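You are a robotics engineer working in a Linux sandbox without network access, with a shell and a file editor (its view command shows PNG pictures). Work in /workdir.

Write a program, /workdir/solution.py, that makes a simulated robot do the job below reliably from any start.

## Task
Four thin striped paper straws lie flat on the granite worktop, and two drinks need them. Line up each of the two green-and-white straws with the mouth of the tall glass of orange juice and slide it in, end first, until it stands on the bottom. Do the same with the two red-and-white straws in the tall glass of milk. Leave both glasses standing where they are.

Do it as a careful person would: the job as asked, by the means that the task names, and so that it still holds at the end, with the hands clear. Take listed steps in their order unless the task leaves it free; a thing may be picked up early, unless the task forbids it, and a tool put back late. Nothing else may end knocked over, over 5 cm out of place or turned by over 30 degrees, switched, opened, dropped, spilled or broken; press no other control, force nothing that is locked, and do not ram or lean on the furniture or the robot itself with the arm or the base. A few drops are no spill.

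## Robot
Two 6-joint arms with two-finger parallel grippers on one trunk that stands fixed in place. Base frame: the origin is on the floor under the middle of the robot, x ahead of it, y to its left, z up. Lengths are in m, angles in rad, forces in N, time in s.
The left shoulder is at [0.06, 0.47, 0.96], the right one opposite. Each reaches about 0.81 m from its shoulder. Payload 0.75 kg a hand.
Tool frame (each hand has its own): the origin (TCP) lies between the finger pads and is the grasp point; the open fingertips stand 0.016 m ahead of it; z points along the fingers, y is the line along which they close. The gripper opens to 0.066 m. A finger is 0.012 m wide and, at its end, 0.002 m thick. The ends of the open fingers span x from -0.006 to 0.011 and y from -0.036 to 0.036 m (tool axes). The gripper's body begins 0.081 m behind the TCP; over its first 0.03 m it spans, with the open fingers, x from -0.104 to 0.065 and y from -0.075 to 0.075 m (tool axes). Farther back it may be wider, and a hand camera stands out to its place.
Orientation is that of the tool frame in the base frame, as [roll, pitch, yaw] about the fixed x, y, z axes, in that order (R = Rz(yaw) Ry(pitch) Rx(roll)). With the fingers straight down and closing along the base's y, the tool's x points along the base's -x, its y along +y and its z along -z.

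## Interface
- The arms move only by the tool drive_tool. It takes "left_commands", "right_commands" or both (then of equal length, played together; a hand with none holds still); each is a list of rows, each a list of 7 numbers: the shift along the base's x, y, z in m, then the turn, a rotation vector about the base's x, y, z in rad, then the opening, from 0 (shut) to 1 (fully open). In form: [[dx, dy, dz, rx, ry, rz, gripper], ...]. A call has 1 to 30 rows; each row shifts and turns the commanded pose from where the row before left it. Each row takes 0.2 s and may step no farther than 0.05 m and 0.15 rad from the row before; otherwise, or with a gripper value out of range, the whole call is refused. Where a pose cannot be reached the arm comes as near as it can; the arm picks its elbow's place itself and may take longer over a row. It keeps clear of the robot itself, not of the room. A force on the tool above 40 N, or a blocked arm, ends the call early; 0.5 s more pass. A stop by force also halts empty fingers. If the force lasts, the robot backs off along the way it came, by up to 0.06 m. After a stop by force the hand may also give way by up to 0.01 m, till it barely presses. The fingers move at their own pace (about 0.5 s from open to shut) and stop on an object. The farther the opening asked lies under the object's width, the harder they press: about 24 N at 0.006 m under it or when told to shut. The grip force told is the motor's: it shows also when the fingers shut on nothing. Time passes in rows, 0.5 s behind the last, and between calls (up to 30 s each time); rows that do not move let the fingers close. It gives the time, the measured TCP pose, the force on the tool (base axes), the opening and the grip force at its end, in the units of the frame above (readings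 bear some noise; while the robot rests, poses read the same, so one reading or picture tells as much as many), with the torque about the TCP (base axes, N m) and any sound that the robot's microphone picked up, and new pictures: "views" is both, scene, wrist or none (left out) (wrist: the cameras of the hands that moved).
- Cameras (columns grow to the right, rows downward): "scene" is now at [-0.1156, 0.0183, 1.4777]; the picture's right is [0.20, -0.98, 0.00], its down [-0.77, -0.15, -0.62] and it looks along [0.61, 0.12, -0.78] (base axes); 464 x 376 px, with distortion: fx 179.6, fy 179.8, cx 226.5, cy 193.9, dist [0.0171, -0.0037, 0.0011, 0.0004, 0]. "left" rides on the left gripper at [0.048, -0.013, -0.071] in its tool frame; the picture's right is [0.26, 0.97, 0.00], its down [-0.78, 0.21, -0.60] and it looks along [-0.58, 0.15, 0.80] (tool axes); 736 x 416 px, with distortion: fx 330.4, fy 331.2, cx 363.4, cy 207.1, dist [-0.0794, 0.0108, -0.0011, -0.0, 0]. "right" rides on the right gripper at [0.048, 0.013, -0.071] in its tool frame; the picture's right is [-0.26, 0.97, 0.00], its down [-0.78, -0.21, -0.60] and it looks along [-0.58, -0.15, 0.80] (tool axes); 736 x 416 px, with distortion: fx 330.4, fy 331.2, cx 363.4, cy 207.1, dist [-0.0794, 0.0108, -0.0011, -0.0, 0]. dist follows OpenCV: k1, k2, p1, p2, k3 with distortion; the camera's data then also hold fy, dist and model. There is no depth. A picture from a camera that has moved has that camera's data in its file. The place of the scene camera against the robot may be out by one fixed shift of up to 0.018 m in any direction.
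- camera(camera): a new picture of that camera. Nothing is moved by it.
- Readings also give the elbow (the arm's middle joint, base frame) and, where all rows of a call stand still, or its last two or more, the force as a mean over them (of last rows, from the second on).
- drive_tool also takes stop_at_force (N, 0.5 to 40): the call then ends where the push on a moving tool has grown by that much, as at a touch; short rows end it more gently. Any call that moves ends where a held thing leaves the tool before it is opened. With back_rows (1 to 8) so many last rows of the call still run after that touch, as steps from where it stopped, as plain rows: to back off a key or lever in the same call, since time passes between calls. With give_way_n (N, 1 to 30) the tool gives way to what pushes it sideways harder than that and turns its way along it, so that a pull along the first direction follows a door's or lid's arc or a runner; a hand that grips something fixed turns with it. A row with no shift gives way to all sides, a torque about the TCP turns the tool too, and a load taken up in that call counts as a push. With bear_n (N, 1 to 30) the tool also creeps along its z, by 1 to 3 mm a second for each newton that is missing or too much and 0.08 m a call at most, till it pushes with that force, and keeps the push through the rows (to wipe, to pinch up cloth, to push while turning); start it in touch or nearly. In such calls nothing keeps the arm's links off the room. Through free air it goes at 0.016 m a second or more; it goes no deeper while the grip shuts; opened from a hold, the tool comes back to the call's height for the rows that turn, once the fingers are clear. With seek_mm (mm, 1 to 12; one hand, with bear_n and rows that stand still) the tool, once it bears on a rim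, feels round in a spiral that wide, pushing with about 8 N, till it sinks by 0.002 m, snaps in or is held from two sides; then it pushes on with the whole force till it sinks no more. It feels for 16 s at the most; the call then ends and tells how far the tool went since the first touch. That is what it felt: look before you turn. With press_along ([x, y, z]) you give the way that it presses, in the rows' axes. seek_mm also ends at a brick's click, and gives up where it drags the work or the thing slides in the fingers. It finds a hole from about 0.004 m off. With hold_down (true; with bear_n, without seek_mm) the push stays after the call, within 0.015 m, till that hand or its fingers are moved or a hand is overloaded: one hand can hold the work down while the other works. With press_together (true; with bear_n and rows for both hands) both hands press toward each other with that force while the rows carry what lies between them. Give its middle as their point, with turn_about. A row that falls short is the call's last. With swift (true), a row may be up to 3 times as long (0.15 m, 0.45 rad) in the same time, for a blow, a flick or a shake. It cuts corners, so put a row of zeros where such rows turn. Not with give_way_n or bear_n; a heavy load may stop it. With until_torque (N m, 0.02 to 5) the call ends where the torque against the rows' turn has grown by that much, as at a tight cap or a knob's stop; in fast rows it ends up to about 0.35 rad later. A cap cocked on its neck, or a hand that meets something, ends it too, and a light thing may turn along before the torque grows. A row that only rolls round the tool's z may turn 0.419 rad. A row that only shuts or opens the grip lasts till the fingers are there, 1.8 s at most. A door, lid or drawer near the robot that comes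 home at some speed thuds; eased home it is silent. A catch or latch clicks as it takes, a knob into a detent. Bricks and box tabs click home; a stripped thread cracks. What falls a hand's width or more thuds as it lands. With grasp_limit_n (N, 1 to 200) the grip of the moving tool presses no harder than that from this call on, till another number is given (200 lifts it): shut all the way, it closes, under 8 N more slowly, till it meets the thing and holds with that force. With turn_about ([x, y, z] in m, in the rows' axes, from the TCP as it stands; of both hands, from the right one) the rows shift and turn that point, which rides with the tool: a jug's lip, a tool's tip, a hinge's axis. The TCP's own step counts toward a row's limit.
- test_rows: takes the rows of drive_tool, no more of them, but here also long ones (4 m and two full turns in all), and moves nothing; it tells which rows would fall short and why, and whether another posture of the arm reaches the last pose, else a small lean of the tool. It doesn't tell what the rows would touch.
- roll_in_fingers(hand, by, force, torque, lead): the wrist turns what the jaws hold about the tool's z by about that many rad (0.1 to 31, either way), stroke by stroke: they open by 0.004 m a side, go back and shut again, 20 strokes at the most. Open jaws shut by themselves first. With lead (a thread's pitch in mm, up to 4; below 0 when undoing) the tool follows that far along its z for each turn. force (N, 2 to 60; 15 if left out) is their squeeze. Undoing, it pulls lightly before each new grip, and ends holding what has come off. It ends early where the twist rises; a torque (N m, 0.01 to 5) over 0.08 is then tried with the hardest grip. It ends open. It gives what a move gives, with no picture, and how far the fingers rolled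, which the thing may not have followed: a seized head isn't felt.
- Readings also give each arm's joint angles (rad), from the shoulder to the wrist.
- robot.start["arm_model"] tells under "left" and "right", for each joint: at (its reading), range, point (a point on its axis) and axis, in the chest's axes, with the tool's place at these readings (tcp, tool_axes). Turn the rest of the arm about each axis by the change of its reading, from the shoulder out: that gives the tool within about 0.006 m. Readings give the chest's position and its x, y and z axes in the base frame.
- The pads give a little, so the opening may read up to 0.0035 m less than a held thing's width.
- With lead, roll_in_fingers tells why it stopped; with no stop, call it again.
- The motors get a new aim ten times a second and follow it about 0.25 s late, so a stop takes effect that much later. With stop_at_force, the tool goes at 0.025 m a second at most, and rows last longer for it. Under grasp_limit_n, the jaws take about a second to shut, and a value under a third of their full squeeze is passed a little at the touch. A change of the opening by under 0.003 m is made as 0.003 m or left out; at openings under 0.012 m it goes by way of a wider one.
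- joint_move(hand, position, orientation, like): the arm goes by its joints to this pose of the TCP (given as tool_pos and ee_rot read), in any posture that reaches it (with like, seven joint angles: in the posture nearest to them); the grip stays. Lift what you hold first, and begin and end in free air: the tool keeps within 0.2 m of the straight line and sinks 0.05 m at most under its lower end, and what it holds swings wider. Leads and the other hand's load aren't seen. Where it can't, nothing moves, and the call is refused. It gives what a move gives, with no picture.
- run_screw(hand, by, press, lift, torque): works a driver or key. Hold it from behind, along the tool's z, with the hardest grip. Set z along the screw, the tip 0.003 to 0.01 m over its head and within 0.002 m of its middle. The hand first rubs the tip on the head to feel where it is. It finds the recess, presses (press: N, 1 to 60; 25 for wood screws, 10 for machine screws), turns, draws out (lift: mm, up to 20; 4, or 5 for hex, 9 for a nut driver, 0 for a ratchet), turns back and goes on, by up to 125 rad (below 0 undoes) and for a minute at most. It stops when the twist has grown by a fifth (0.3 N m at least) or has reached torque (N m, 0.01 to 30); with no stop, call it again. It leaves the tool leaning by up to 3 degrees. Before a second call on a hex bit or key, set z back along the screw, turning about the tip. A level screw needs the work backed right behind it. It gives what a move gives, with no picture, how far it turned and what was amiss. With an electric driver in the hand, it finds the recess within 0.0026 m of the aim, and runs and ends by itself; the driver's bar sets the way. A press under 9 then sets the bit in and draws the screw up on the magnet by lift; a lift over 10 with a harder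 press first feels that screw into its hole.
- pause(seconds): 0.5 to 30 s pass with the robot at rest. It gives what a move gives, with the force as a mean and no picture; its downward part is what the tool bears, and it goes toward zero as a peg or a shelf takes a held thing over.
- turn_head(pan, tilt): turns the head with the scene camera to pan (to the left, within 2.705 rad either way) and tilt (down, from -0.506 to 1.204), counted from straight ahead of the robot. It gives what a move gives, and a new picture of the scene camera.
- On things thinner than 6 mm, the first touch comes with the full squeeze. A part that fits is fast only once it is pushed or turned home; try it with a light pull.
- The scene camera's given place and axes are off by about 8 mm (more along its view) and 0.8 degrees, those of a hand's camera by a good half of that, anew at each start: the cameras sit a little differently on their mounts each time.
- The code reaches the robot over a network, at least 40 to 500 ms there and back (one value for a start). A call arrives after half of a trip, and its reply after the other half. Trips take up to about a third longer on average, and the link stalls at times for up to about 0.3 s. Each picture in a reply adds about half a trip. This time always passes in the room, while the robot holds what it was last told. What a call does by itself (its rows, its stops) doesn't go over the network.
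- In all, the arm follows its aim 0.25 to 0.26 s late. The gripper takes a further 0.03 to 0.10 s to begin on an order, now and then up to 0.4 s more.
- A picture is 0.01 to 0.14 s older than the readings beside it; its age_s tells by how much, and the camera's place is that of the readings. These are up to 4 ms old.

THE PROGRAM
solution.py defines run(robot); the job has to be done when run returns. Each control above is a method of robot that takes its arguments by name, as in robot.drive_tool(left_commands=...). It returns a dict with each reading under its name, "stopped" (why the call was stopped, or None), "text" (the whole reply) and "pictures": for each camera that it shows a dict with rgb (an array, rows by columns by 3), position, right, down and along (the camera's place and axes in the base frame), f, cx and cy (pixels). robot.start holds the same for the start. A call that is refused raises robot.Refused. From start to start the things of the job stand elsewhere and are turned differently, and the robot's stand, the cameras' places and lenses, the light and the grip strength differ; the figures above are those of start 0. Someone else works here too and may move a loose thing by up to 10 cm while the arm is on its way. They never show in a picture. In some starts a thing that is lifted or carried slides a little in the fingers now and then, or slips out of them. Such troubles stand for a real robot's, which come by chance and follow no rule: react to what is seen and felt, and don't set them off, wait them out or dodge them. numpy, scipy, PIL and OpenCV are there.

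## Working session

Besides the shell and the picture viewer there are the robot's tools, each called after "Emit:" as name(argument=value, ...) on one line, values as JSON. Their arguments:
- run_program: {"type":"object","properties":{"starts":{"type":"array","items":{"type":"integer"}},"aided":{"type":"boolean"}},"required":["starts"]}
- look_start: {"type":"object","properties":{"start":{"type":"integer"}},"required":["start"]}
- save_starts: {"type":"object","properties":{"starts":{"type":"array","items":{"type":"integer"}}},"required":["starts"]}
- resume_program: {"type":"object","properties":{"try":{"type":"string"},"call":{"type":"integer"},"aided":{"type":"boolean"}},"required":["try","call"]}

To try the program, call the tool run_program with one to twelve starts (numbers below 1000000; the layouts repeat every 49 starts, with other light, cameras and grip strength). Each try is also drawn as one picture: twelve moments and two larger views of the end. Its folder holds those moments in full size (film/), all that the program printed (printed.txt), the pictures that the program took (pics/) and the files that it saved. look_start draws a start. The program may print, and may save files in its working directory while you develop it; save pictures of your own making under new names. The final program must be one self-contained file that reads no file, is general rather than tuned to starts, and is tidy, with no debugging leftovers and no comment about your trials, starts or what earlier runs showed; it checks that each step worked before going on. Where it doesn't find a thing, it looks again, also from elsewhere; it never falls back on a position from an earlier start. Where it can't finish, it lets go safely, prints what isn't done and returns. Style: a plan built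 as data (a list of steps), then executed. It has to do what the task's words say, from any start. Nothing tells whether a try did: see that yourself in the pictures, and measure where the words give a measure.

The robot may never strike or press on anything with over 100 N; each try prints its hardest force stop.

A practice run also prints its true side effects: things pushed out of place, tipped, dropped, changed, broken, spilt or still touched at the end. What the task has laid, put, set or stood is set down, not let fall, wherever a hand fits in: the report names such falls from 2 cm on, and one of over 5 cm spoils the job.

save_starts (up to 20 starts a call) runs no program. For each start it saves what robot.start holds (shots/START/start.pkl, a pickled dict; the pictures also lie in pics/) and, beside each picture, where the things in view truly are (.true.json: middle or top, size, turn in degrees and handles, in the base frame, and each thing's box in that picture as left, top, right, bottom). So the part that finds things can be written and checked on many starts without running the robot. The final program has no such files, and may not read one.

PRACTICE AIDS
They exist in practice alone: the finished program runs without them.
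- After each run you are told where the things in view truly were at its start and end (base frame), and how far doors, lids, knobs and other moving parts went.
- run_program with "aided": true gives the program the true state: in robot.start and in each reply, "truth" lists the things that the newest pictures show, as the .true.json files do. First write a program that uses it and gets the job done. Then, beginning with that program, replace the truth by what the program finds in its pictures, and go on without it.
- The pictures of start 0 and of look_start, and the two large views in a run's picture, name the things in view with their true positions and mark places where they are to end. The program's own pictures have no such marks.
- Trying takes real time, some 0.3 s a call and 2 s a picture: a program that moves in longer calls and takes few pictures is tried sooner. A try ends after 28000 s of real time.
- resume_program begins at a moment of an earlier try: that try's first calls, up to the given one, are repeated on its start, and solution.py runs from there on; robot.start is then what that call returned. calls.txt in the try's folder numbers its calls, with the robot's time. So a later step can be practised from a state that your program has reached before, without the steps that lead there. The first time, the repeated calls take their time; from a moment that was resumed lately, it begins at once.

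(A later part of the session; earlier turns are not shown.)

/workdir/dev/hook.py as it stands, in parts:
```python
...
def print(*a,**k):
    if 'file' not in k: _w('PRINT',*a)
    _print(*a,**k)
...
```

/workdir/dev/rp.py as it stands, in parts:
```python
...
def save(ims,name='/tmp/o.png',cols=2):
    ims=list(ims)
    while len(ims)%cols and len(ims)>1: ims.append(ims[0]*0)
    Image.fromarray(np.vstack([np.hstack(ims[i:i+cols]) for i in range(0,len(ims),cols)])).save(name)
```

View /tmp/ends.png

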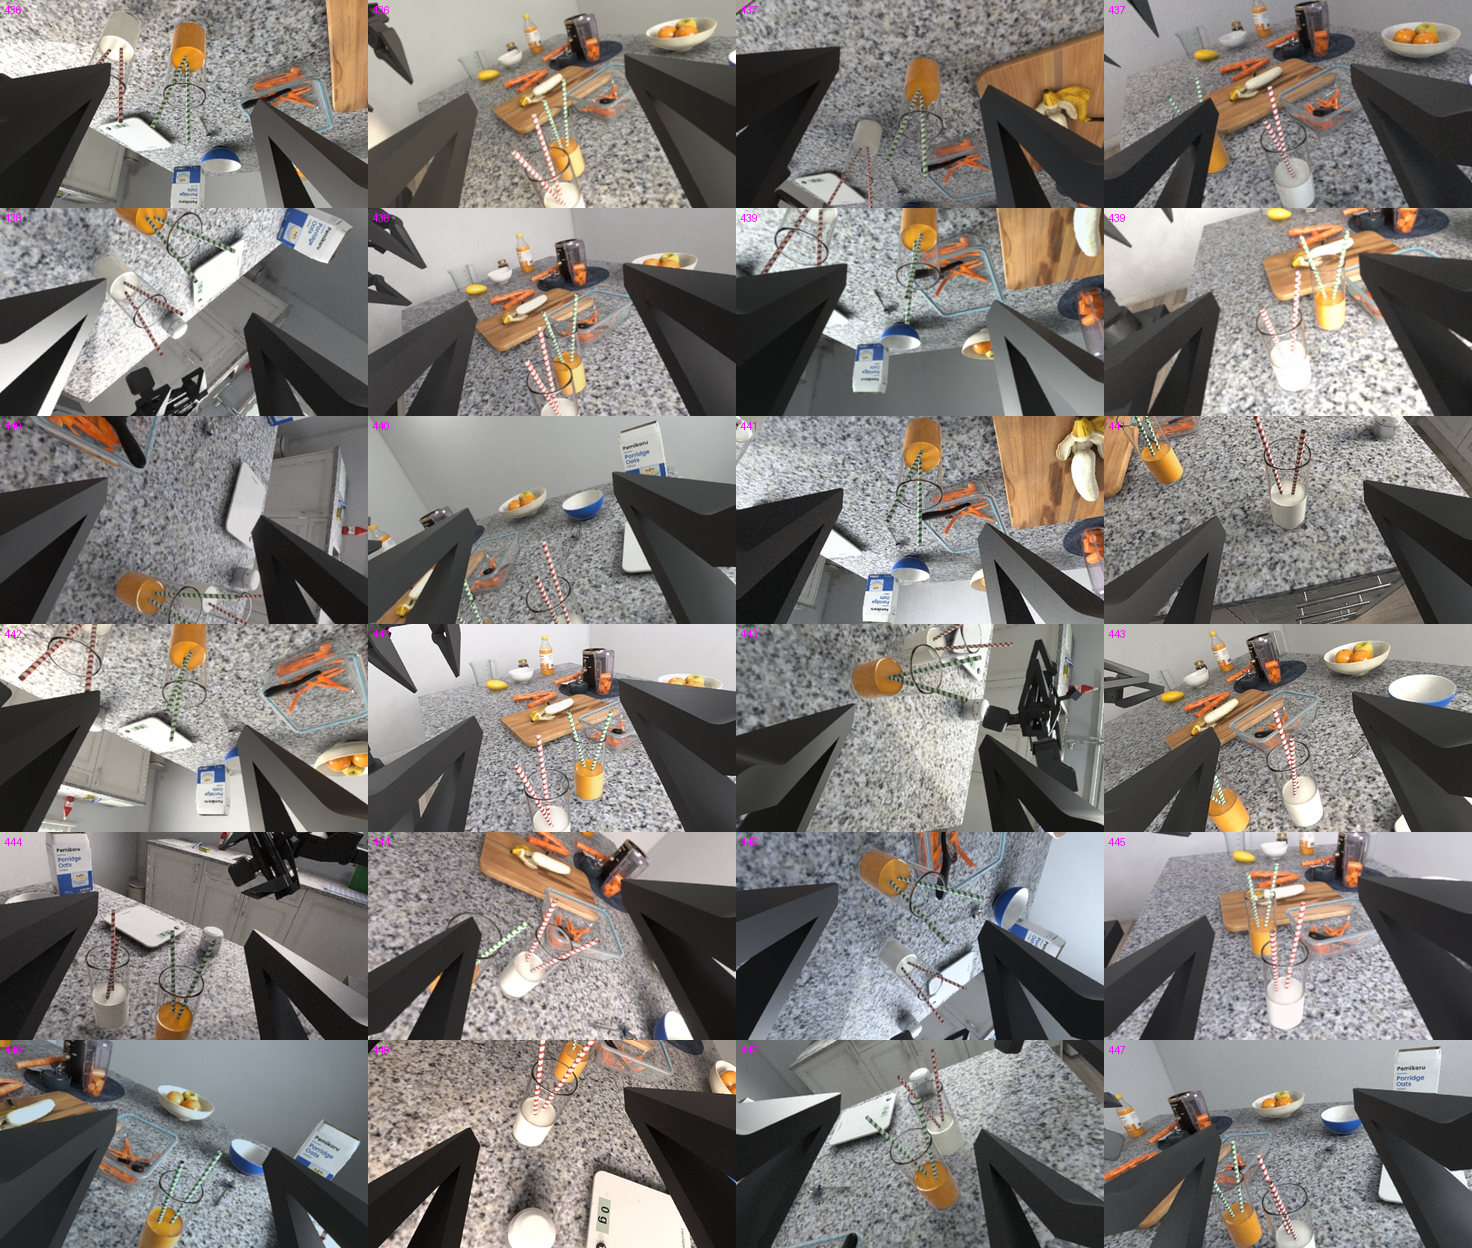

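View /workdir/runs/051_start446/film.png

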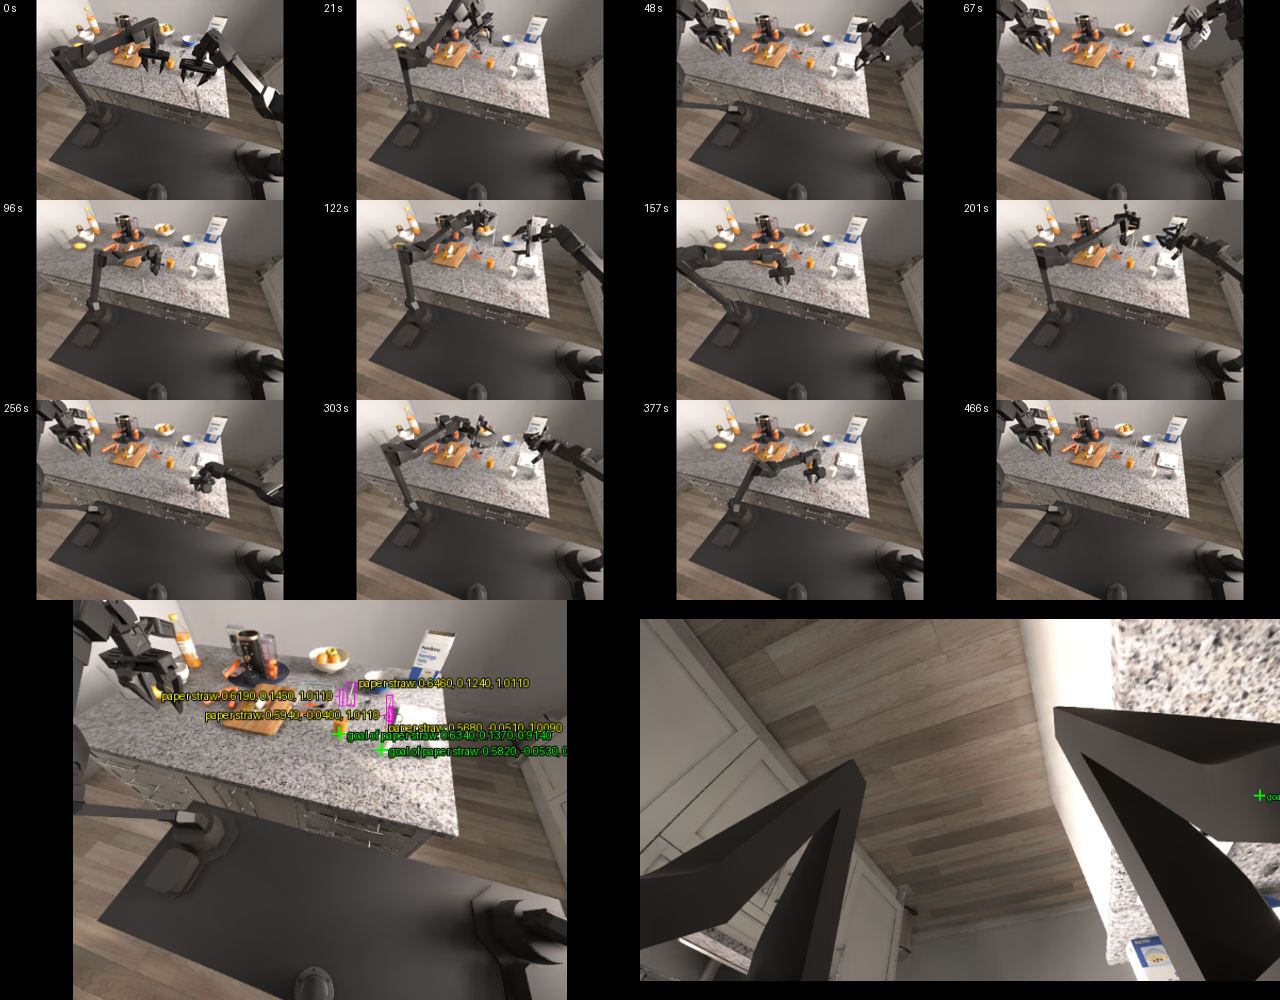

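```bash
cd /workdir && sed -n 225,304p runs/051_start446/calls.txt | paste - - - - ; ls runs/051_start446/pics | grep png | tr '\n' ' '; cat src/b_arm.py | head -150; cat dev/hook.py
```

```text
225 350.6 s drive_tool	226 354.3 s drive_tool	227 355.4 s drive_tool	228 356.8 s drive_tool
229 357.8 s joint_move	230 359.7 s drive_tool	231 360.0 s camera	232 365.6 s drive_tool
233 373.9 s drive_tool	234 374.8 s drive_tool	235 375.0 s camera	236 376.5 s drive_tool
237 376.7 s camera	238 378.2 s drive_tool	239 379.1 s drive_tool	240 380.0 s drive_tool
241 381.1 s drive_tool	242 382.0 s drive_tool	243 382.9 s drive_tool	244 383.9 s drive_tool
245 384.8 s drive_tool	246 385.7 s drive_tool	247 386.6 s drive_tool	248 387.5 s drive_tool
249 388.6 s drive_tool	250 389.5 s drive_tool	251 390.6 s drive_tool	252 391.6 s drive_tool
253 392.7 s drive_tool	254 393.8 s drive_tool	255 394.8 s drive_tool	256 395.9 s drive_tool
257 397.1 s drive_tool	258 398.2 s drive_tool	259 399.1 s drive_tool	260 400.2 s drive_tool
261 401.2 s drive_tool	262 402.3 s drive_tool	263 403.2 s drive_tool	264 404.3 s drive_tool
265 405.7 s drive_tool	266 408.5 s drive_tool	267 410.7 s joint_move	268 416.0 s drive_tool
269 417.2 s drive_tool	270 420.4 s drive_tool	271 420.6 s camera	272 421.4 s camera
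273 422.9 s drive_tool	274 423.8 s drive_tool	275 424.7 s drive_tool	276 425.6 s drive_tool
277 425.8 s camera	278 426.5 s camera	279 428.2 s drive_tool	280 429.1 s drive_tool
281 430.1 s drive_tool	282 431.1 s drive_tool	283 432.1 s drive_tool	284 433.0 s drive_tool
285 433.9 s drive_tool	286 434.9 s drive_tool	287 435.9 s drive_tool	288 436.1 s camera
289 436.8 s camera	290 438.7 s drive_tool	291 440.0 s drive_tool	292 441.1 s drive_tool
293 441.4 s camera	294 441.9 s camera	295 445.4 s drive_tool	296 445.6 s camera
297 449.8 s drive_tool	298 450.1 s camera	299 453.3 s drive_tool	300 453.5 s camera
301 456.0 s drive_tool	302 456.2 s camera	303 462.3 s drive_tool	304 465.8 s drive_tool
000_left.png 000_right.png 000_scene.png 008_left.png 010_left.png 013_left.png 018_left.png 021_left.png 026_right.png 029_right.png 032_right.png 036_right.png 039_right.png 046_left.png 048_left.png 077_right.png 078_left.png 084_right.png 085_left.png 096_right.png 098_left.png 102_left.png 103_right.png 109_left.png 111_left.png 141_right.png 142_left.png 149_right.png 150_left.png 162_right.png 163_left.png 167_left.png 168_right.png 176_right.png 178_right.png 216_left.png 217_right.png 222_left.png 223_right.png 233_left.png 234_right.png 238_left.png 239_right.png 244_left.png 246_left.png 268_left.png 272_left.png 274_left.png 311_right.png 312_left.png 317_right.png 318_left.png 328_right.png 329_left.png 333_left.png 334_right.png 337_left.png 339_right.png 341_left.png 343_right.png 

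class Arm:
    """One arm with its camera, and what is known of the errors of their readings."""

    # Spread of the errors: six joint zeros, camera shift and turn, shoulder shift.
    ERROR_SPREAD = np.array([0.02, 0.02, 0.02, 0.05, 0.05, 0.07] + [0.004] * 3 + [0.008] * 3
                            + [0.002] * 3)

    def __init__(self, hand, start):
        self.hand = hand
        self.errors = np.zeros(15)
        self.update(start)
        # The commanded joint angles; they are only roughly known till the arm is anchored.
        self.sent, self.anchored = self.read_joints, False
        self.asked_opening = self.opening
        position, axes, _, _ = forward(hand, self.read_joints)
        eye, eye_axes = camera_pose(start["pictures"][hand])
        self.mount = (eye - position) @ axes, axes.T @ eye_axes
        self.lens = Lens(start["pictures"][hand])
        self.load = None

    def update(self, reply):
        self.read_joints = inverse(self.hand, np.array(reply[self.hand + "_tool_pos"], float),
                                   Rotation.from_euler("xyz", reply[self.hand + "_ee_rot"]).as_matrix())
        self.posture = list(reply[self.hand + "_joint angles"])
        self.opening, self.squeeze = reply[self.hand + "_opening"], reply[self.hand + "_grasp_force"]

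    @property
    def joints(self):
        """True joint angles now."""
        return self.read_joints + self.errors[:6]

    def pose(self, joints=None):
        """True tool pose, now or at these true joint angles."""
        position, axes, _, _ = forward(self.hand, self.joints if joints is None else joints)
        return position + self.errors[12:], axes

    @property
    def fingertip_height(self):
        """Height of the lower fingertip."""
        position, axes = self.pose()
        return position[2] + FINGERTIP * axes[2, 2] - self.opening / 2 * abs(axes[2, 1])

    def solve(self, position, axes):
        """True joint angles for true tool poses."""
        return inverse(self.hand, position - self.errors[12:], axes)

    def lack(self, position, axes):
        """How far the joints have to turn to come as near as they can to this true pose."""
        goal = inverse(self.hand, position - self.errors[12:], axes, JOINT_LOW[2] + self.errors[2])
        return (goal - self.joints + np.pi) % (2 * np.pi) - np.pi

    def reaches(self, joints):
        return within_range(joints - self.errors[:6])

    def true_mount(self, errors=None):
        errors = self.errors if errors is None else errors
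        return self.mount[0] + errors[6:9], turn(errors[9:12]) @ self.mount[1]

    def camera(self, read_joints, errors=None):
        """True camera pose at these joint readings."""
        errors = self.errors if errors is None else errors
        position, axes, _, _ = forward(self.hand, read_joints + errors[:6])
        eye, eye_axes = self.true_mount(errors)
        return position + axes @ eye + errors[12:], axes @ eye_axes

    def finger_mask(self, opening):
        """Which of the lens's coarse rays the fingers hide."""
        eye, eye_axes = self.true_mount()
        rays = self.lens.rays @ eye_axes.T
        hidden = behind_finger(eye, rays, opening)
        if self.load is not None:
            # A pinched straw shows between the fingertips, however narrow the gap.
            x, y, _ = np.moveaxis(eye + rays * (GRIP[2] - eye[2]) / rays[..., 2:], -1, 0)
            hidden &= ~((rays[..., 2] > 0) & (x > -0.02) & (np.abs(y) < 0.008))
        return hidden

    def balls(self, joints, opening):
        """Centres and radii of balls that enclose the hand and the arm."""
        position, axes, elbow, wrist = forward(self.hand, joints)
        hand = hand_balls(opening)
        centres = position[..., None, :] + hand[:, :3] @ np.swapaxes(axes, -1, -2)
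        links = [elbow + share * (wrist - elbow) for share in np.arange(0, 1, 0.15)]
        links += [elbow + share * (SHOULDER[self.hand] - elbow) for share in (0.2, 0.4)]
        return (np.concatenate([centres, np.stack(links, -2)], -2) + self.errors[12:],
                np.r_[hand[:, 3], [0.045] * len(links)])


# ======== development hook ========
import pickle as _pk, traceback as _tb, time as _tm
_LOG=open('dev.txt','w');_EV=[];_ST={'t':0,'truth':None,'n':0}
def _w(*a):
    with np.printoptions(precision=4,suppress=True,linewidth=250): print('%6.1f'%_ST['t'],*a,file=_LOG,flush=True)
class _Robot:
    def __init__(s,r): s._r=r;s.start=r.start;s.Refused=r.Refused;s.keep('start',{},r.start)
    def keep(s,name,kw,rep):
        d={k:v for k,v in rep.items() if k!='pictures'};d['pictures']={c:{k:v for k,v in p.items() if k!='rgb'} for c,p in (rep.get('pictures') or {}).items()}
        _EV.append((name,kw,d));_ST['t']=rep.get('t',_ST['t']);_ST['n']=len(_EV)-1
        if rep.get('truth'): _ST['truth']=rep['truth']
        tx=rep.get('text','')
        extra=[l for l in tx.split('\n') if not l.startswith(('t:','left','right','chest','head'))]
        extra+=[l for l in tx.split('\n') if 'out of reach' in l]
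        if name in('drive_tool','joint_move') and (rep.get('stopped') or extra): _w('   REPLY',rep.get('stopped'),extra)
    def __getattr__(s,name):
        f=getattr(s._r,name)
        def g(**kw):
            rep=f(**kw);s.keep(name,kw,rep);return rep
        return g
def _wrap(owner,name,after=None,before=None):
    f=owner[name] if isinstance(owner,dict) else getattr(owner,name)
    def g(*a,**k):
        if before: before(*a,**k)
        r=f(*a,**k)
        if after: after(r,*a,**k)
        return r
    if isinstance(owner,dict): owner[name]=g
    else: setattr(owner,name,g)
def _sent(r,job,arm,poses,*a,**k):
    _CALLS.append(('send',[],(arm.hand,_ST['n'],len(poses),arm.anchored),{},(arm.sent,arm.read_joints,arm.pose()[0])))
    p,R=arm.pose()
    _w('   #%d'%_ST['n'],arm.hand[0],'p',p,'lag',((forward(arm.hand,arm.read_joints)[0]-forward(arm.hand,arm.sent)[0])*1e3).round(1),((arm.read_joints-arm.sent)*1e3).round().astype(int),'F %.0f'%arm.upward_force,'op %.1f/%.1f/%.1f'%(arm.asked_opening*1e3,arm.opening*1e3,arm.squeeze),'' if arm.load is None else 'foot %s'%(p+R@arm.load[1]).round(4),'q',arm.joints.round(2))
_wrap(Job,'send',_sent)
_wrap(Arm,'update',lambda r,arm,reply:setattr(arm,'upward_force',reply[arm.hand+'_contact_force'][2]))
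def _nudged(r,job,arm,p,R,**k):
    pt=GRIP if arm.load is None else arm.load[1];n,A=arm.pose();_w('        miss',((n+A@pt-p-R@pt)*1e3).round(1),np.degrees(turn_between(R,A)).round(1))
_wrap(Job,'nudge',_nudged)
def _pic(v,job,arm):
    wt=job.scene.worktop;e,A=arm.camera(v.shot.read_joints)
    _w('   #%d PIC'%_ST['n'],arm.hand,'ties',wt and sum(t[0] is v.shot for t in wt.ties),'off',((v.eye-e)*1e3).round(1),np.degrees(turn_between(A,v.shot.axes)).round(2));v.n=_ST['n'];_LAST[:]=[v];_CALLS.append(('pic',_vs([v]),(),{},None))
    if wt:
        for t in _ST['truth'] or []:
            if t['name']=='paper straw' and (t['centre'][2]>.905): _w('        TRUE',t)
_wrap(Job,'picture',_pic)
for _n in [n for n in vars(Job) if n in 'survey pick_up drag pinch lay_down line_up enter slide_down let_go check_standing withdraw recover look_at park feel_down look_around inspect_glass give_up close_on_straw anchor'.split()]:
    _wrap(Job,_n,(lambda n:lambda r,*a,**k:r is not None and n=='feel_down' and _w('  touch at',r))(_n),(lambda n:lambda job,*a,**k:_w(n.upper(),[x for x in a if isinstance(x,(str,int))]))(_n))
_wrap(Job,'survey',lambda r,job:_w(job.scene.glasses,job.scene.lying,[(np.degrees(a.errors[:6]).round(1),(a.errors[6:9]*1e3).round(1)) for a in job.arms]))
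_CALLS=[];_LAST=[]
def _vs(views): return [(v.n,v.shot.arm.hand,v.eye,v.shot.axes,v.shot.arm.errors) for v in views]
def _rec(n):
    def after(r,views,*a,**k):
        _CALLS.append((n,_vs(views),a,k,r));_w('  ',n,[v.n for v in views],a[0],'->',None if r is None else np.array(r).round(4).tolist())
    return after
for _n in ('find_glass','find_held','find_standing','find_lying'): _wrap(globals(),_n,_rec(_n))
_wrap(Job,'sight_straw',lambda r,job,g,p,R,s:(_w('   sight',((r[2]-s)*1e3).round(1).tolist(),'shift',((r[0]-p)*1e3).round(1)),_CALLS.append(('sight',_vs(_LAST),(job.load_colour,s),{},r[2]))))
_wrap(Scene,'best_grasp',lambda g,*a,**k:_w('   grasp',g and (g.arm.hand,round(g.cost,2),g.pose[0],g.pose[1][:,2],g.load.round(4).tolist())))
_wrap(Job,'line_up',lambda r,job,*a:_w('   way cost',job.way.cost,'feet',(job.way.feet-job.scene.glasses[DRINKS[a[0]]]).round(4).tolist(),'leans',job.way.leans.round(2).tolist(),'pointing',job.way.pointing))
_run=run;_print=print
def print(*a,**k):
    if 'file' not in k: _w('PRINT',*a)
    _print(*a,**k)
def run(robot):
    try: _run(_Robot(robot))
    except Exception: _w(_tb.format_exc());raise
    finally: _w('END cpu',_tm.process_time(),__import__('resource').getrusage(0)[:3]);_pk.dump((_EV,_CALLS),open('log.pkl','wb'))
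```

```bash
cd /workdir && cat > solution.py <<'E'
def run(robot):
    print(robot.start["text"])
    for camera in ("scene", "left", "right"):
        robot.camera(camera=camera)
E
```

```text
(no output)
```

Emit:
resume_program(try="051_start446", call=266)

```text
start 446: the program ran to its end; ended at 410 s after 3 calls; force stops 1, the hardest at 40 N; side effects: straws straw4 is still touched; picture: runs/052_start446/film.png
truly, at the start (base frame, m): paper straw middle [0.511, 0.3, 0.903], turned 88.0 degrees; glass top [0.634, 0.137, 0.914], turned -105.0 degrees; paper straw middle [0.38, 0.285, 0.903], turned -152.0 degrees; paper straw middle [0.342, -0.131, 0.903], turned 14.0 degrees; glass top [0.582, -0.053, 0.914], turned -103.0 degrees; paper straw middle [0.387, -0.017, 0.903], turned -149.0 degrees; tall glass middle [0.582, -0.053, 0.975], turned -103.0 degrees; tall glass middle [0.634, 0.137, 0.975], turned -105.0 degrees; top island storage unit drawer middle [0.502, -0.02, 0.78], slid to 0.0 (shut 0.0, open 0.475); dial middle [0.61, -0.23, 0.948], turned to 0.0 degrees (shut 0.0, open 355.0); kitchen timer middle [0.61, -0.23, 0.917], turned -80.0 degrees
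truly, at the end (base frame, m): paper straw middle [0.594, -0.04, 1.011], turned 40.0 degrees; glass top [0.582, -0.053, 0.914], turned -103.0 degrees; paper straw middle [0.376, 0.04, 0.968], turned -147.0 degrees; tall glass middle [0.582, -0.053, 0.975], turned -103.0 degrees; tall glass middle [0.634, 0.137, 0.975], turned -105.0 degrees; top island storage unit drawer middle [0.502, -0.02, 0.78], slid to 0.0 (shut 0.0, open 0.475); dial middle [0.61, -0.23, 0.948], turned to 0.0 degrees (shut 0.0, open 355.0); kitchen timer middle [0.61, -0.23, 0.917], turned -80.0 degrees; second island storage unit drawer middle [0.502, -0.02, 0.636], slid to 0.0 (shut 0.0, open 0.475); glass dish middle [0.806, 0.308, 0.934], turned -85.0 degrees
truly, parts that move: top island storage unit drawer slides from 0 (shut) to 475 (open) mm: 0 at the start, 0 to 0 on the way, 0 at the end; dial turns from 0 (shut) to 355 (open) degrees: 0 at the start, 0 to 0 on the way, 0 at the end; kitchen scale tare button slides from 0 (shut) to 2 (open) mm: -0 at the start, -0 to -0 on the way, -0 at the end; second island storage unit drawer slides from 0 (shut) to 475 (open) mm: 0 at the start, 0 to 0 on the way, 0 at the end; right island crockery cupboard door turns from 0 (shut) to 108 (open) degrees: 0 at the start, 0 to 0 on the way, 0 at the end; third island storage unit drawer slides from 0 (shut) to 475 (open) mm: 0 at the start, 0 to 0 on the way, 0 at the end
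t: 408.5
left_tool_pos: [0.4381, 0.0737, 0.99]
left_ee_rot: [3.117, 0.01, 0.559]
left_contact_force: [-20.1, 20.1, -8.1]
left_wrist_torque: [-0.05, -0.21, 0.02]
left_opening: 0.0054
left_grasp_force: 1.8
left_joint angles: [0.803, 0.747, 0.0, 0.654, 0.014, 1.717, -1.777]
left_elbow: [0.2321, 0.292, 1.1389]
right_tool_pos: [0.2286, -0.5026, 1.1979]
right_ee_rot: [-3.138, 0.03, 3.138]
right_contact_force: [0.6, -1.5, 0.1]
right_wrist_torque: [-0.02, -0.01, -0.01]
right_opening: 0.066
right_grasp_force: 0.1
right_joint angles: [-0.194, -0.513, 0.0, 1.573, 0.002, 2.054, -0.19]
right_elbow: [-0.034, -0.4521, 1.251]
left joints allow a turn about the tool's z of: [1.222, -4.712]
chest position: [0.0, 0.0002, 0.9599]
chest axes: [[1.0, 0.0, 0.0], [0.0, 1.0, 0.0], [0.0, 0.0, 1.0]]
head pan, tilt: [0.293, 0.984]
stops so far: 1, the hardest at 40 N
stopped in row 4 (left hand): the force on the tool passed its limit at 40 N (the readings are from after the stop); the commanded pose is now the measured one
```

Emit:
resume_program(try="051_start446", call=265)

```text
start 446: the program ran to its end; ended at 407 s after 3 calls; force stops 0; side effects: straws straw4 is still touched; picture: runs/053_start446/film.png
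truly, at the start (base frame, m): paper straw middle [0.511, 0.3, 0.903], turned 88.0 degrees; glass top [0.634, 0.137, 0.914], turned -105.0 degrees; paper straw middle [0.38, 0.285, 0.903], turned -152.0 degrees; paper straw middle [0.342, -0.131, 0.903], turned 14.0 degrees; glass top [0.582, -0.053, 0.914], turned -103.0 degrees; paper straw middle [0.387, -0.017, 0.903], turned -149.0 degrees; tall glass middle [0.582, -0.053, 0.975], turned -103.0 degrees; tall glass middle [0.634, 0.137, 0.975], turned -105.0 degrees; top island storage unit drawer middle [0.502, -0.02, 0.78], slid to 0.0 (shut 0.0, open 0.475); dial middle [0.61, -0.23, 0.948], turned to 0.0 degrees (shut 0.0, open 355.0); kitchen timer middle [0.61, -0.23, 0.917], turned -80.0 degrees
truly, at the end (base frame, m): paper straw middle [0.594, -0.04, 1.011], turned 40.0 degrees; glass top [0.582, -0.053, 0.914], turned -103.0 degrees; paper straw middle [0.36, 0.024, 0.973], turned -146.0 degrees; tall glass middle [0.582, -0.053, 0.975], turned -103.0 degrees; tall glass middle [0.634, 0.137, 0.975], turned -105.0 degrees; top island storage unit drawer middle [0.502, -0.02, 0.78], slid to 0.0 (shut 0.0, open 0.475); dial middle [0.61, -0.23, 0.948], turned to 0.0 degrees (shut 0.0, open 355.0); kitchen timer middle [0.61, -0.23, 0.917], turned -80.0 degrees; second island storage unit drawer middle [0.502, -0.02, 0.636], slid to 0.0 (shut 0.0, open 0.475)
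truly, parts that move: top island storage unit drawer slides from 0 (shut) to 475 (open) mm: 0 at the start, 0 to 0 on the way, 0 at the end; dial turns from 0 (shut) to 355 (open) degrees: 0 at the start, 0 to 0 on the way, 0 at the end; kitchen scale tare button slides from 0 (shut) to 2 (open) mm: -0 at the start, -0 to -0 on the way, -0 at the end; second island storage unit drawer slides from 0 (shut) to 475 (open) mm: 0 at the start, 0 to 0 on the way, 0 at the end; right island crockery cupboard door turns from 0 (shut) to 108 (open) degrees: 0 at the start, 0 to 0 on the way, 0 at the end; third island storage unit drawer slides from 0 (shut) to 475 (open) mm: 0 at the start, 0 to 0 on the way, 0 at the end
t: 405.7
left_tool_pos: [0.4225, 0.0593, 0.9851]
left_ee_rot: [3.122, 0.124, 0.582]
left_contact_force: [-23.2, 24.3, -9.6]
left_wrist_torque: [-0.12, -0.22, 0.02]
left_opening: 0.0054
left_grasp_force: 1.8
left_joint angles: [0.803, 0.773, 0.0, 0.632, 0.126, 1.74, -1.737]
left_elbow: [0.2351, 0.289, 1.1329]
right_tool_pos: [0.2286, -0.5026, 1.1979]
right_ee_rot: [-3.138, 0.03, 3.138]
right_contact_force: [0.7, -1.3, 0.2]
right_wrist_torque: [-0.02, -0.01, -0.01]
right_opening: 0.066
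right_grasp_force: 0.1
right_joint angles: [-0.194, -0.513, 0.0, 1.573, 0.002, 2.054, -0.19]
right_elbow: [-0.034, -0.4521, 1.251]
left joints allow a turn about the tool's z of: [1.222, -4.712]
chest position: [0.0, 0.0002, 0.9599]
chest axes: [[1.0, 0.0, 0.0], [0.0, 1.0, 0.0], [0.0, 0.0, 1.0]]
head pan, tilt: [0.293, 0.984]
```

```bash
cd /workdir && cp dev/final_v3.py solution.py && md5sum solution.py && ls runs | tail -3
```

```text
9c44579890ae770c3e00e4dec1eb7f5b  solution.py
051_start447
052_start446
053_start446
```

```bash
cd /workdir && ls runs/052_start446/pics && python3 - <<'E'
from PIL import Image
import glob
ps=sorted(glob.glob('runs/052_start446/pics/*.png'))
sc=[p for p in ps if 'scene' in p][-1]; l=[p for p in ps if 'left' in p][-1]
a=Image.open(sc).convert('RGB').resize((928,752),Image.LANCZOS); b=Image.open(l).convert('RGB')
s=Image.new('RGB',(928+736,752)); s.paste(a,(0,0)); s.paste(b,(928,0)); s.save('/tmp/a.png')
E
```

```text
307_scene.json
307_scene.png
308_left.json
308_left.png
309_right.json
309_right.png
```

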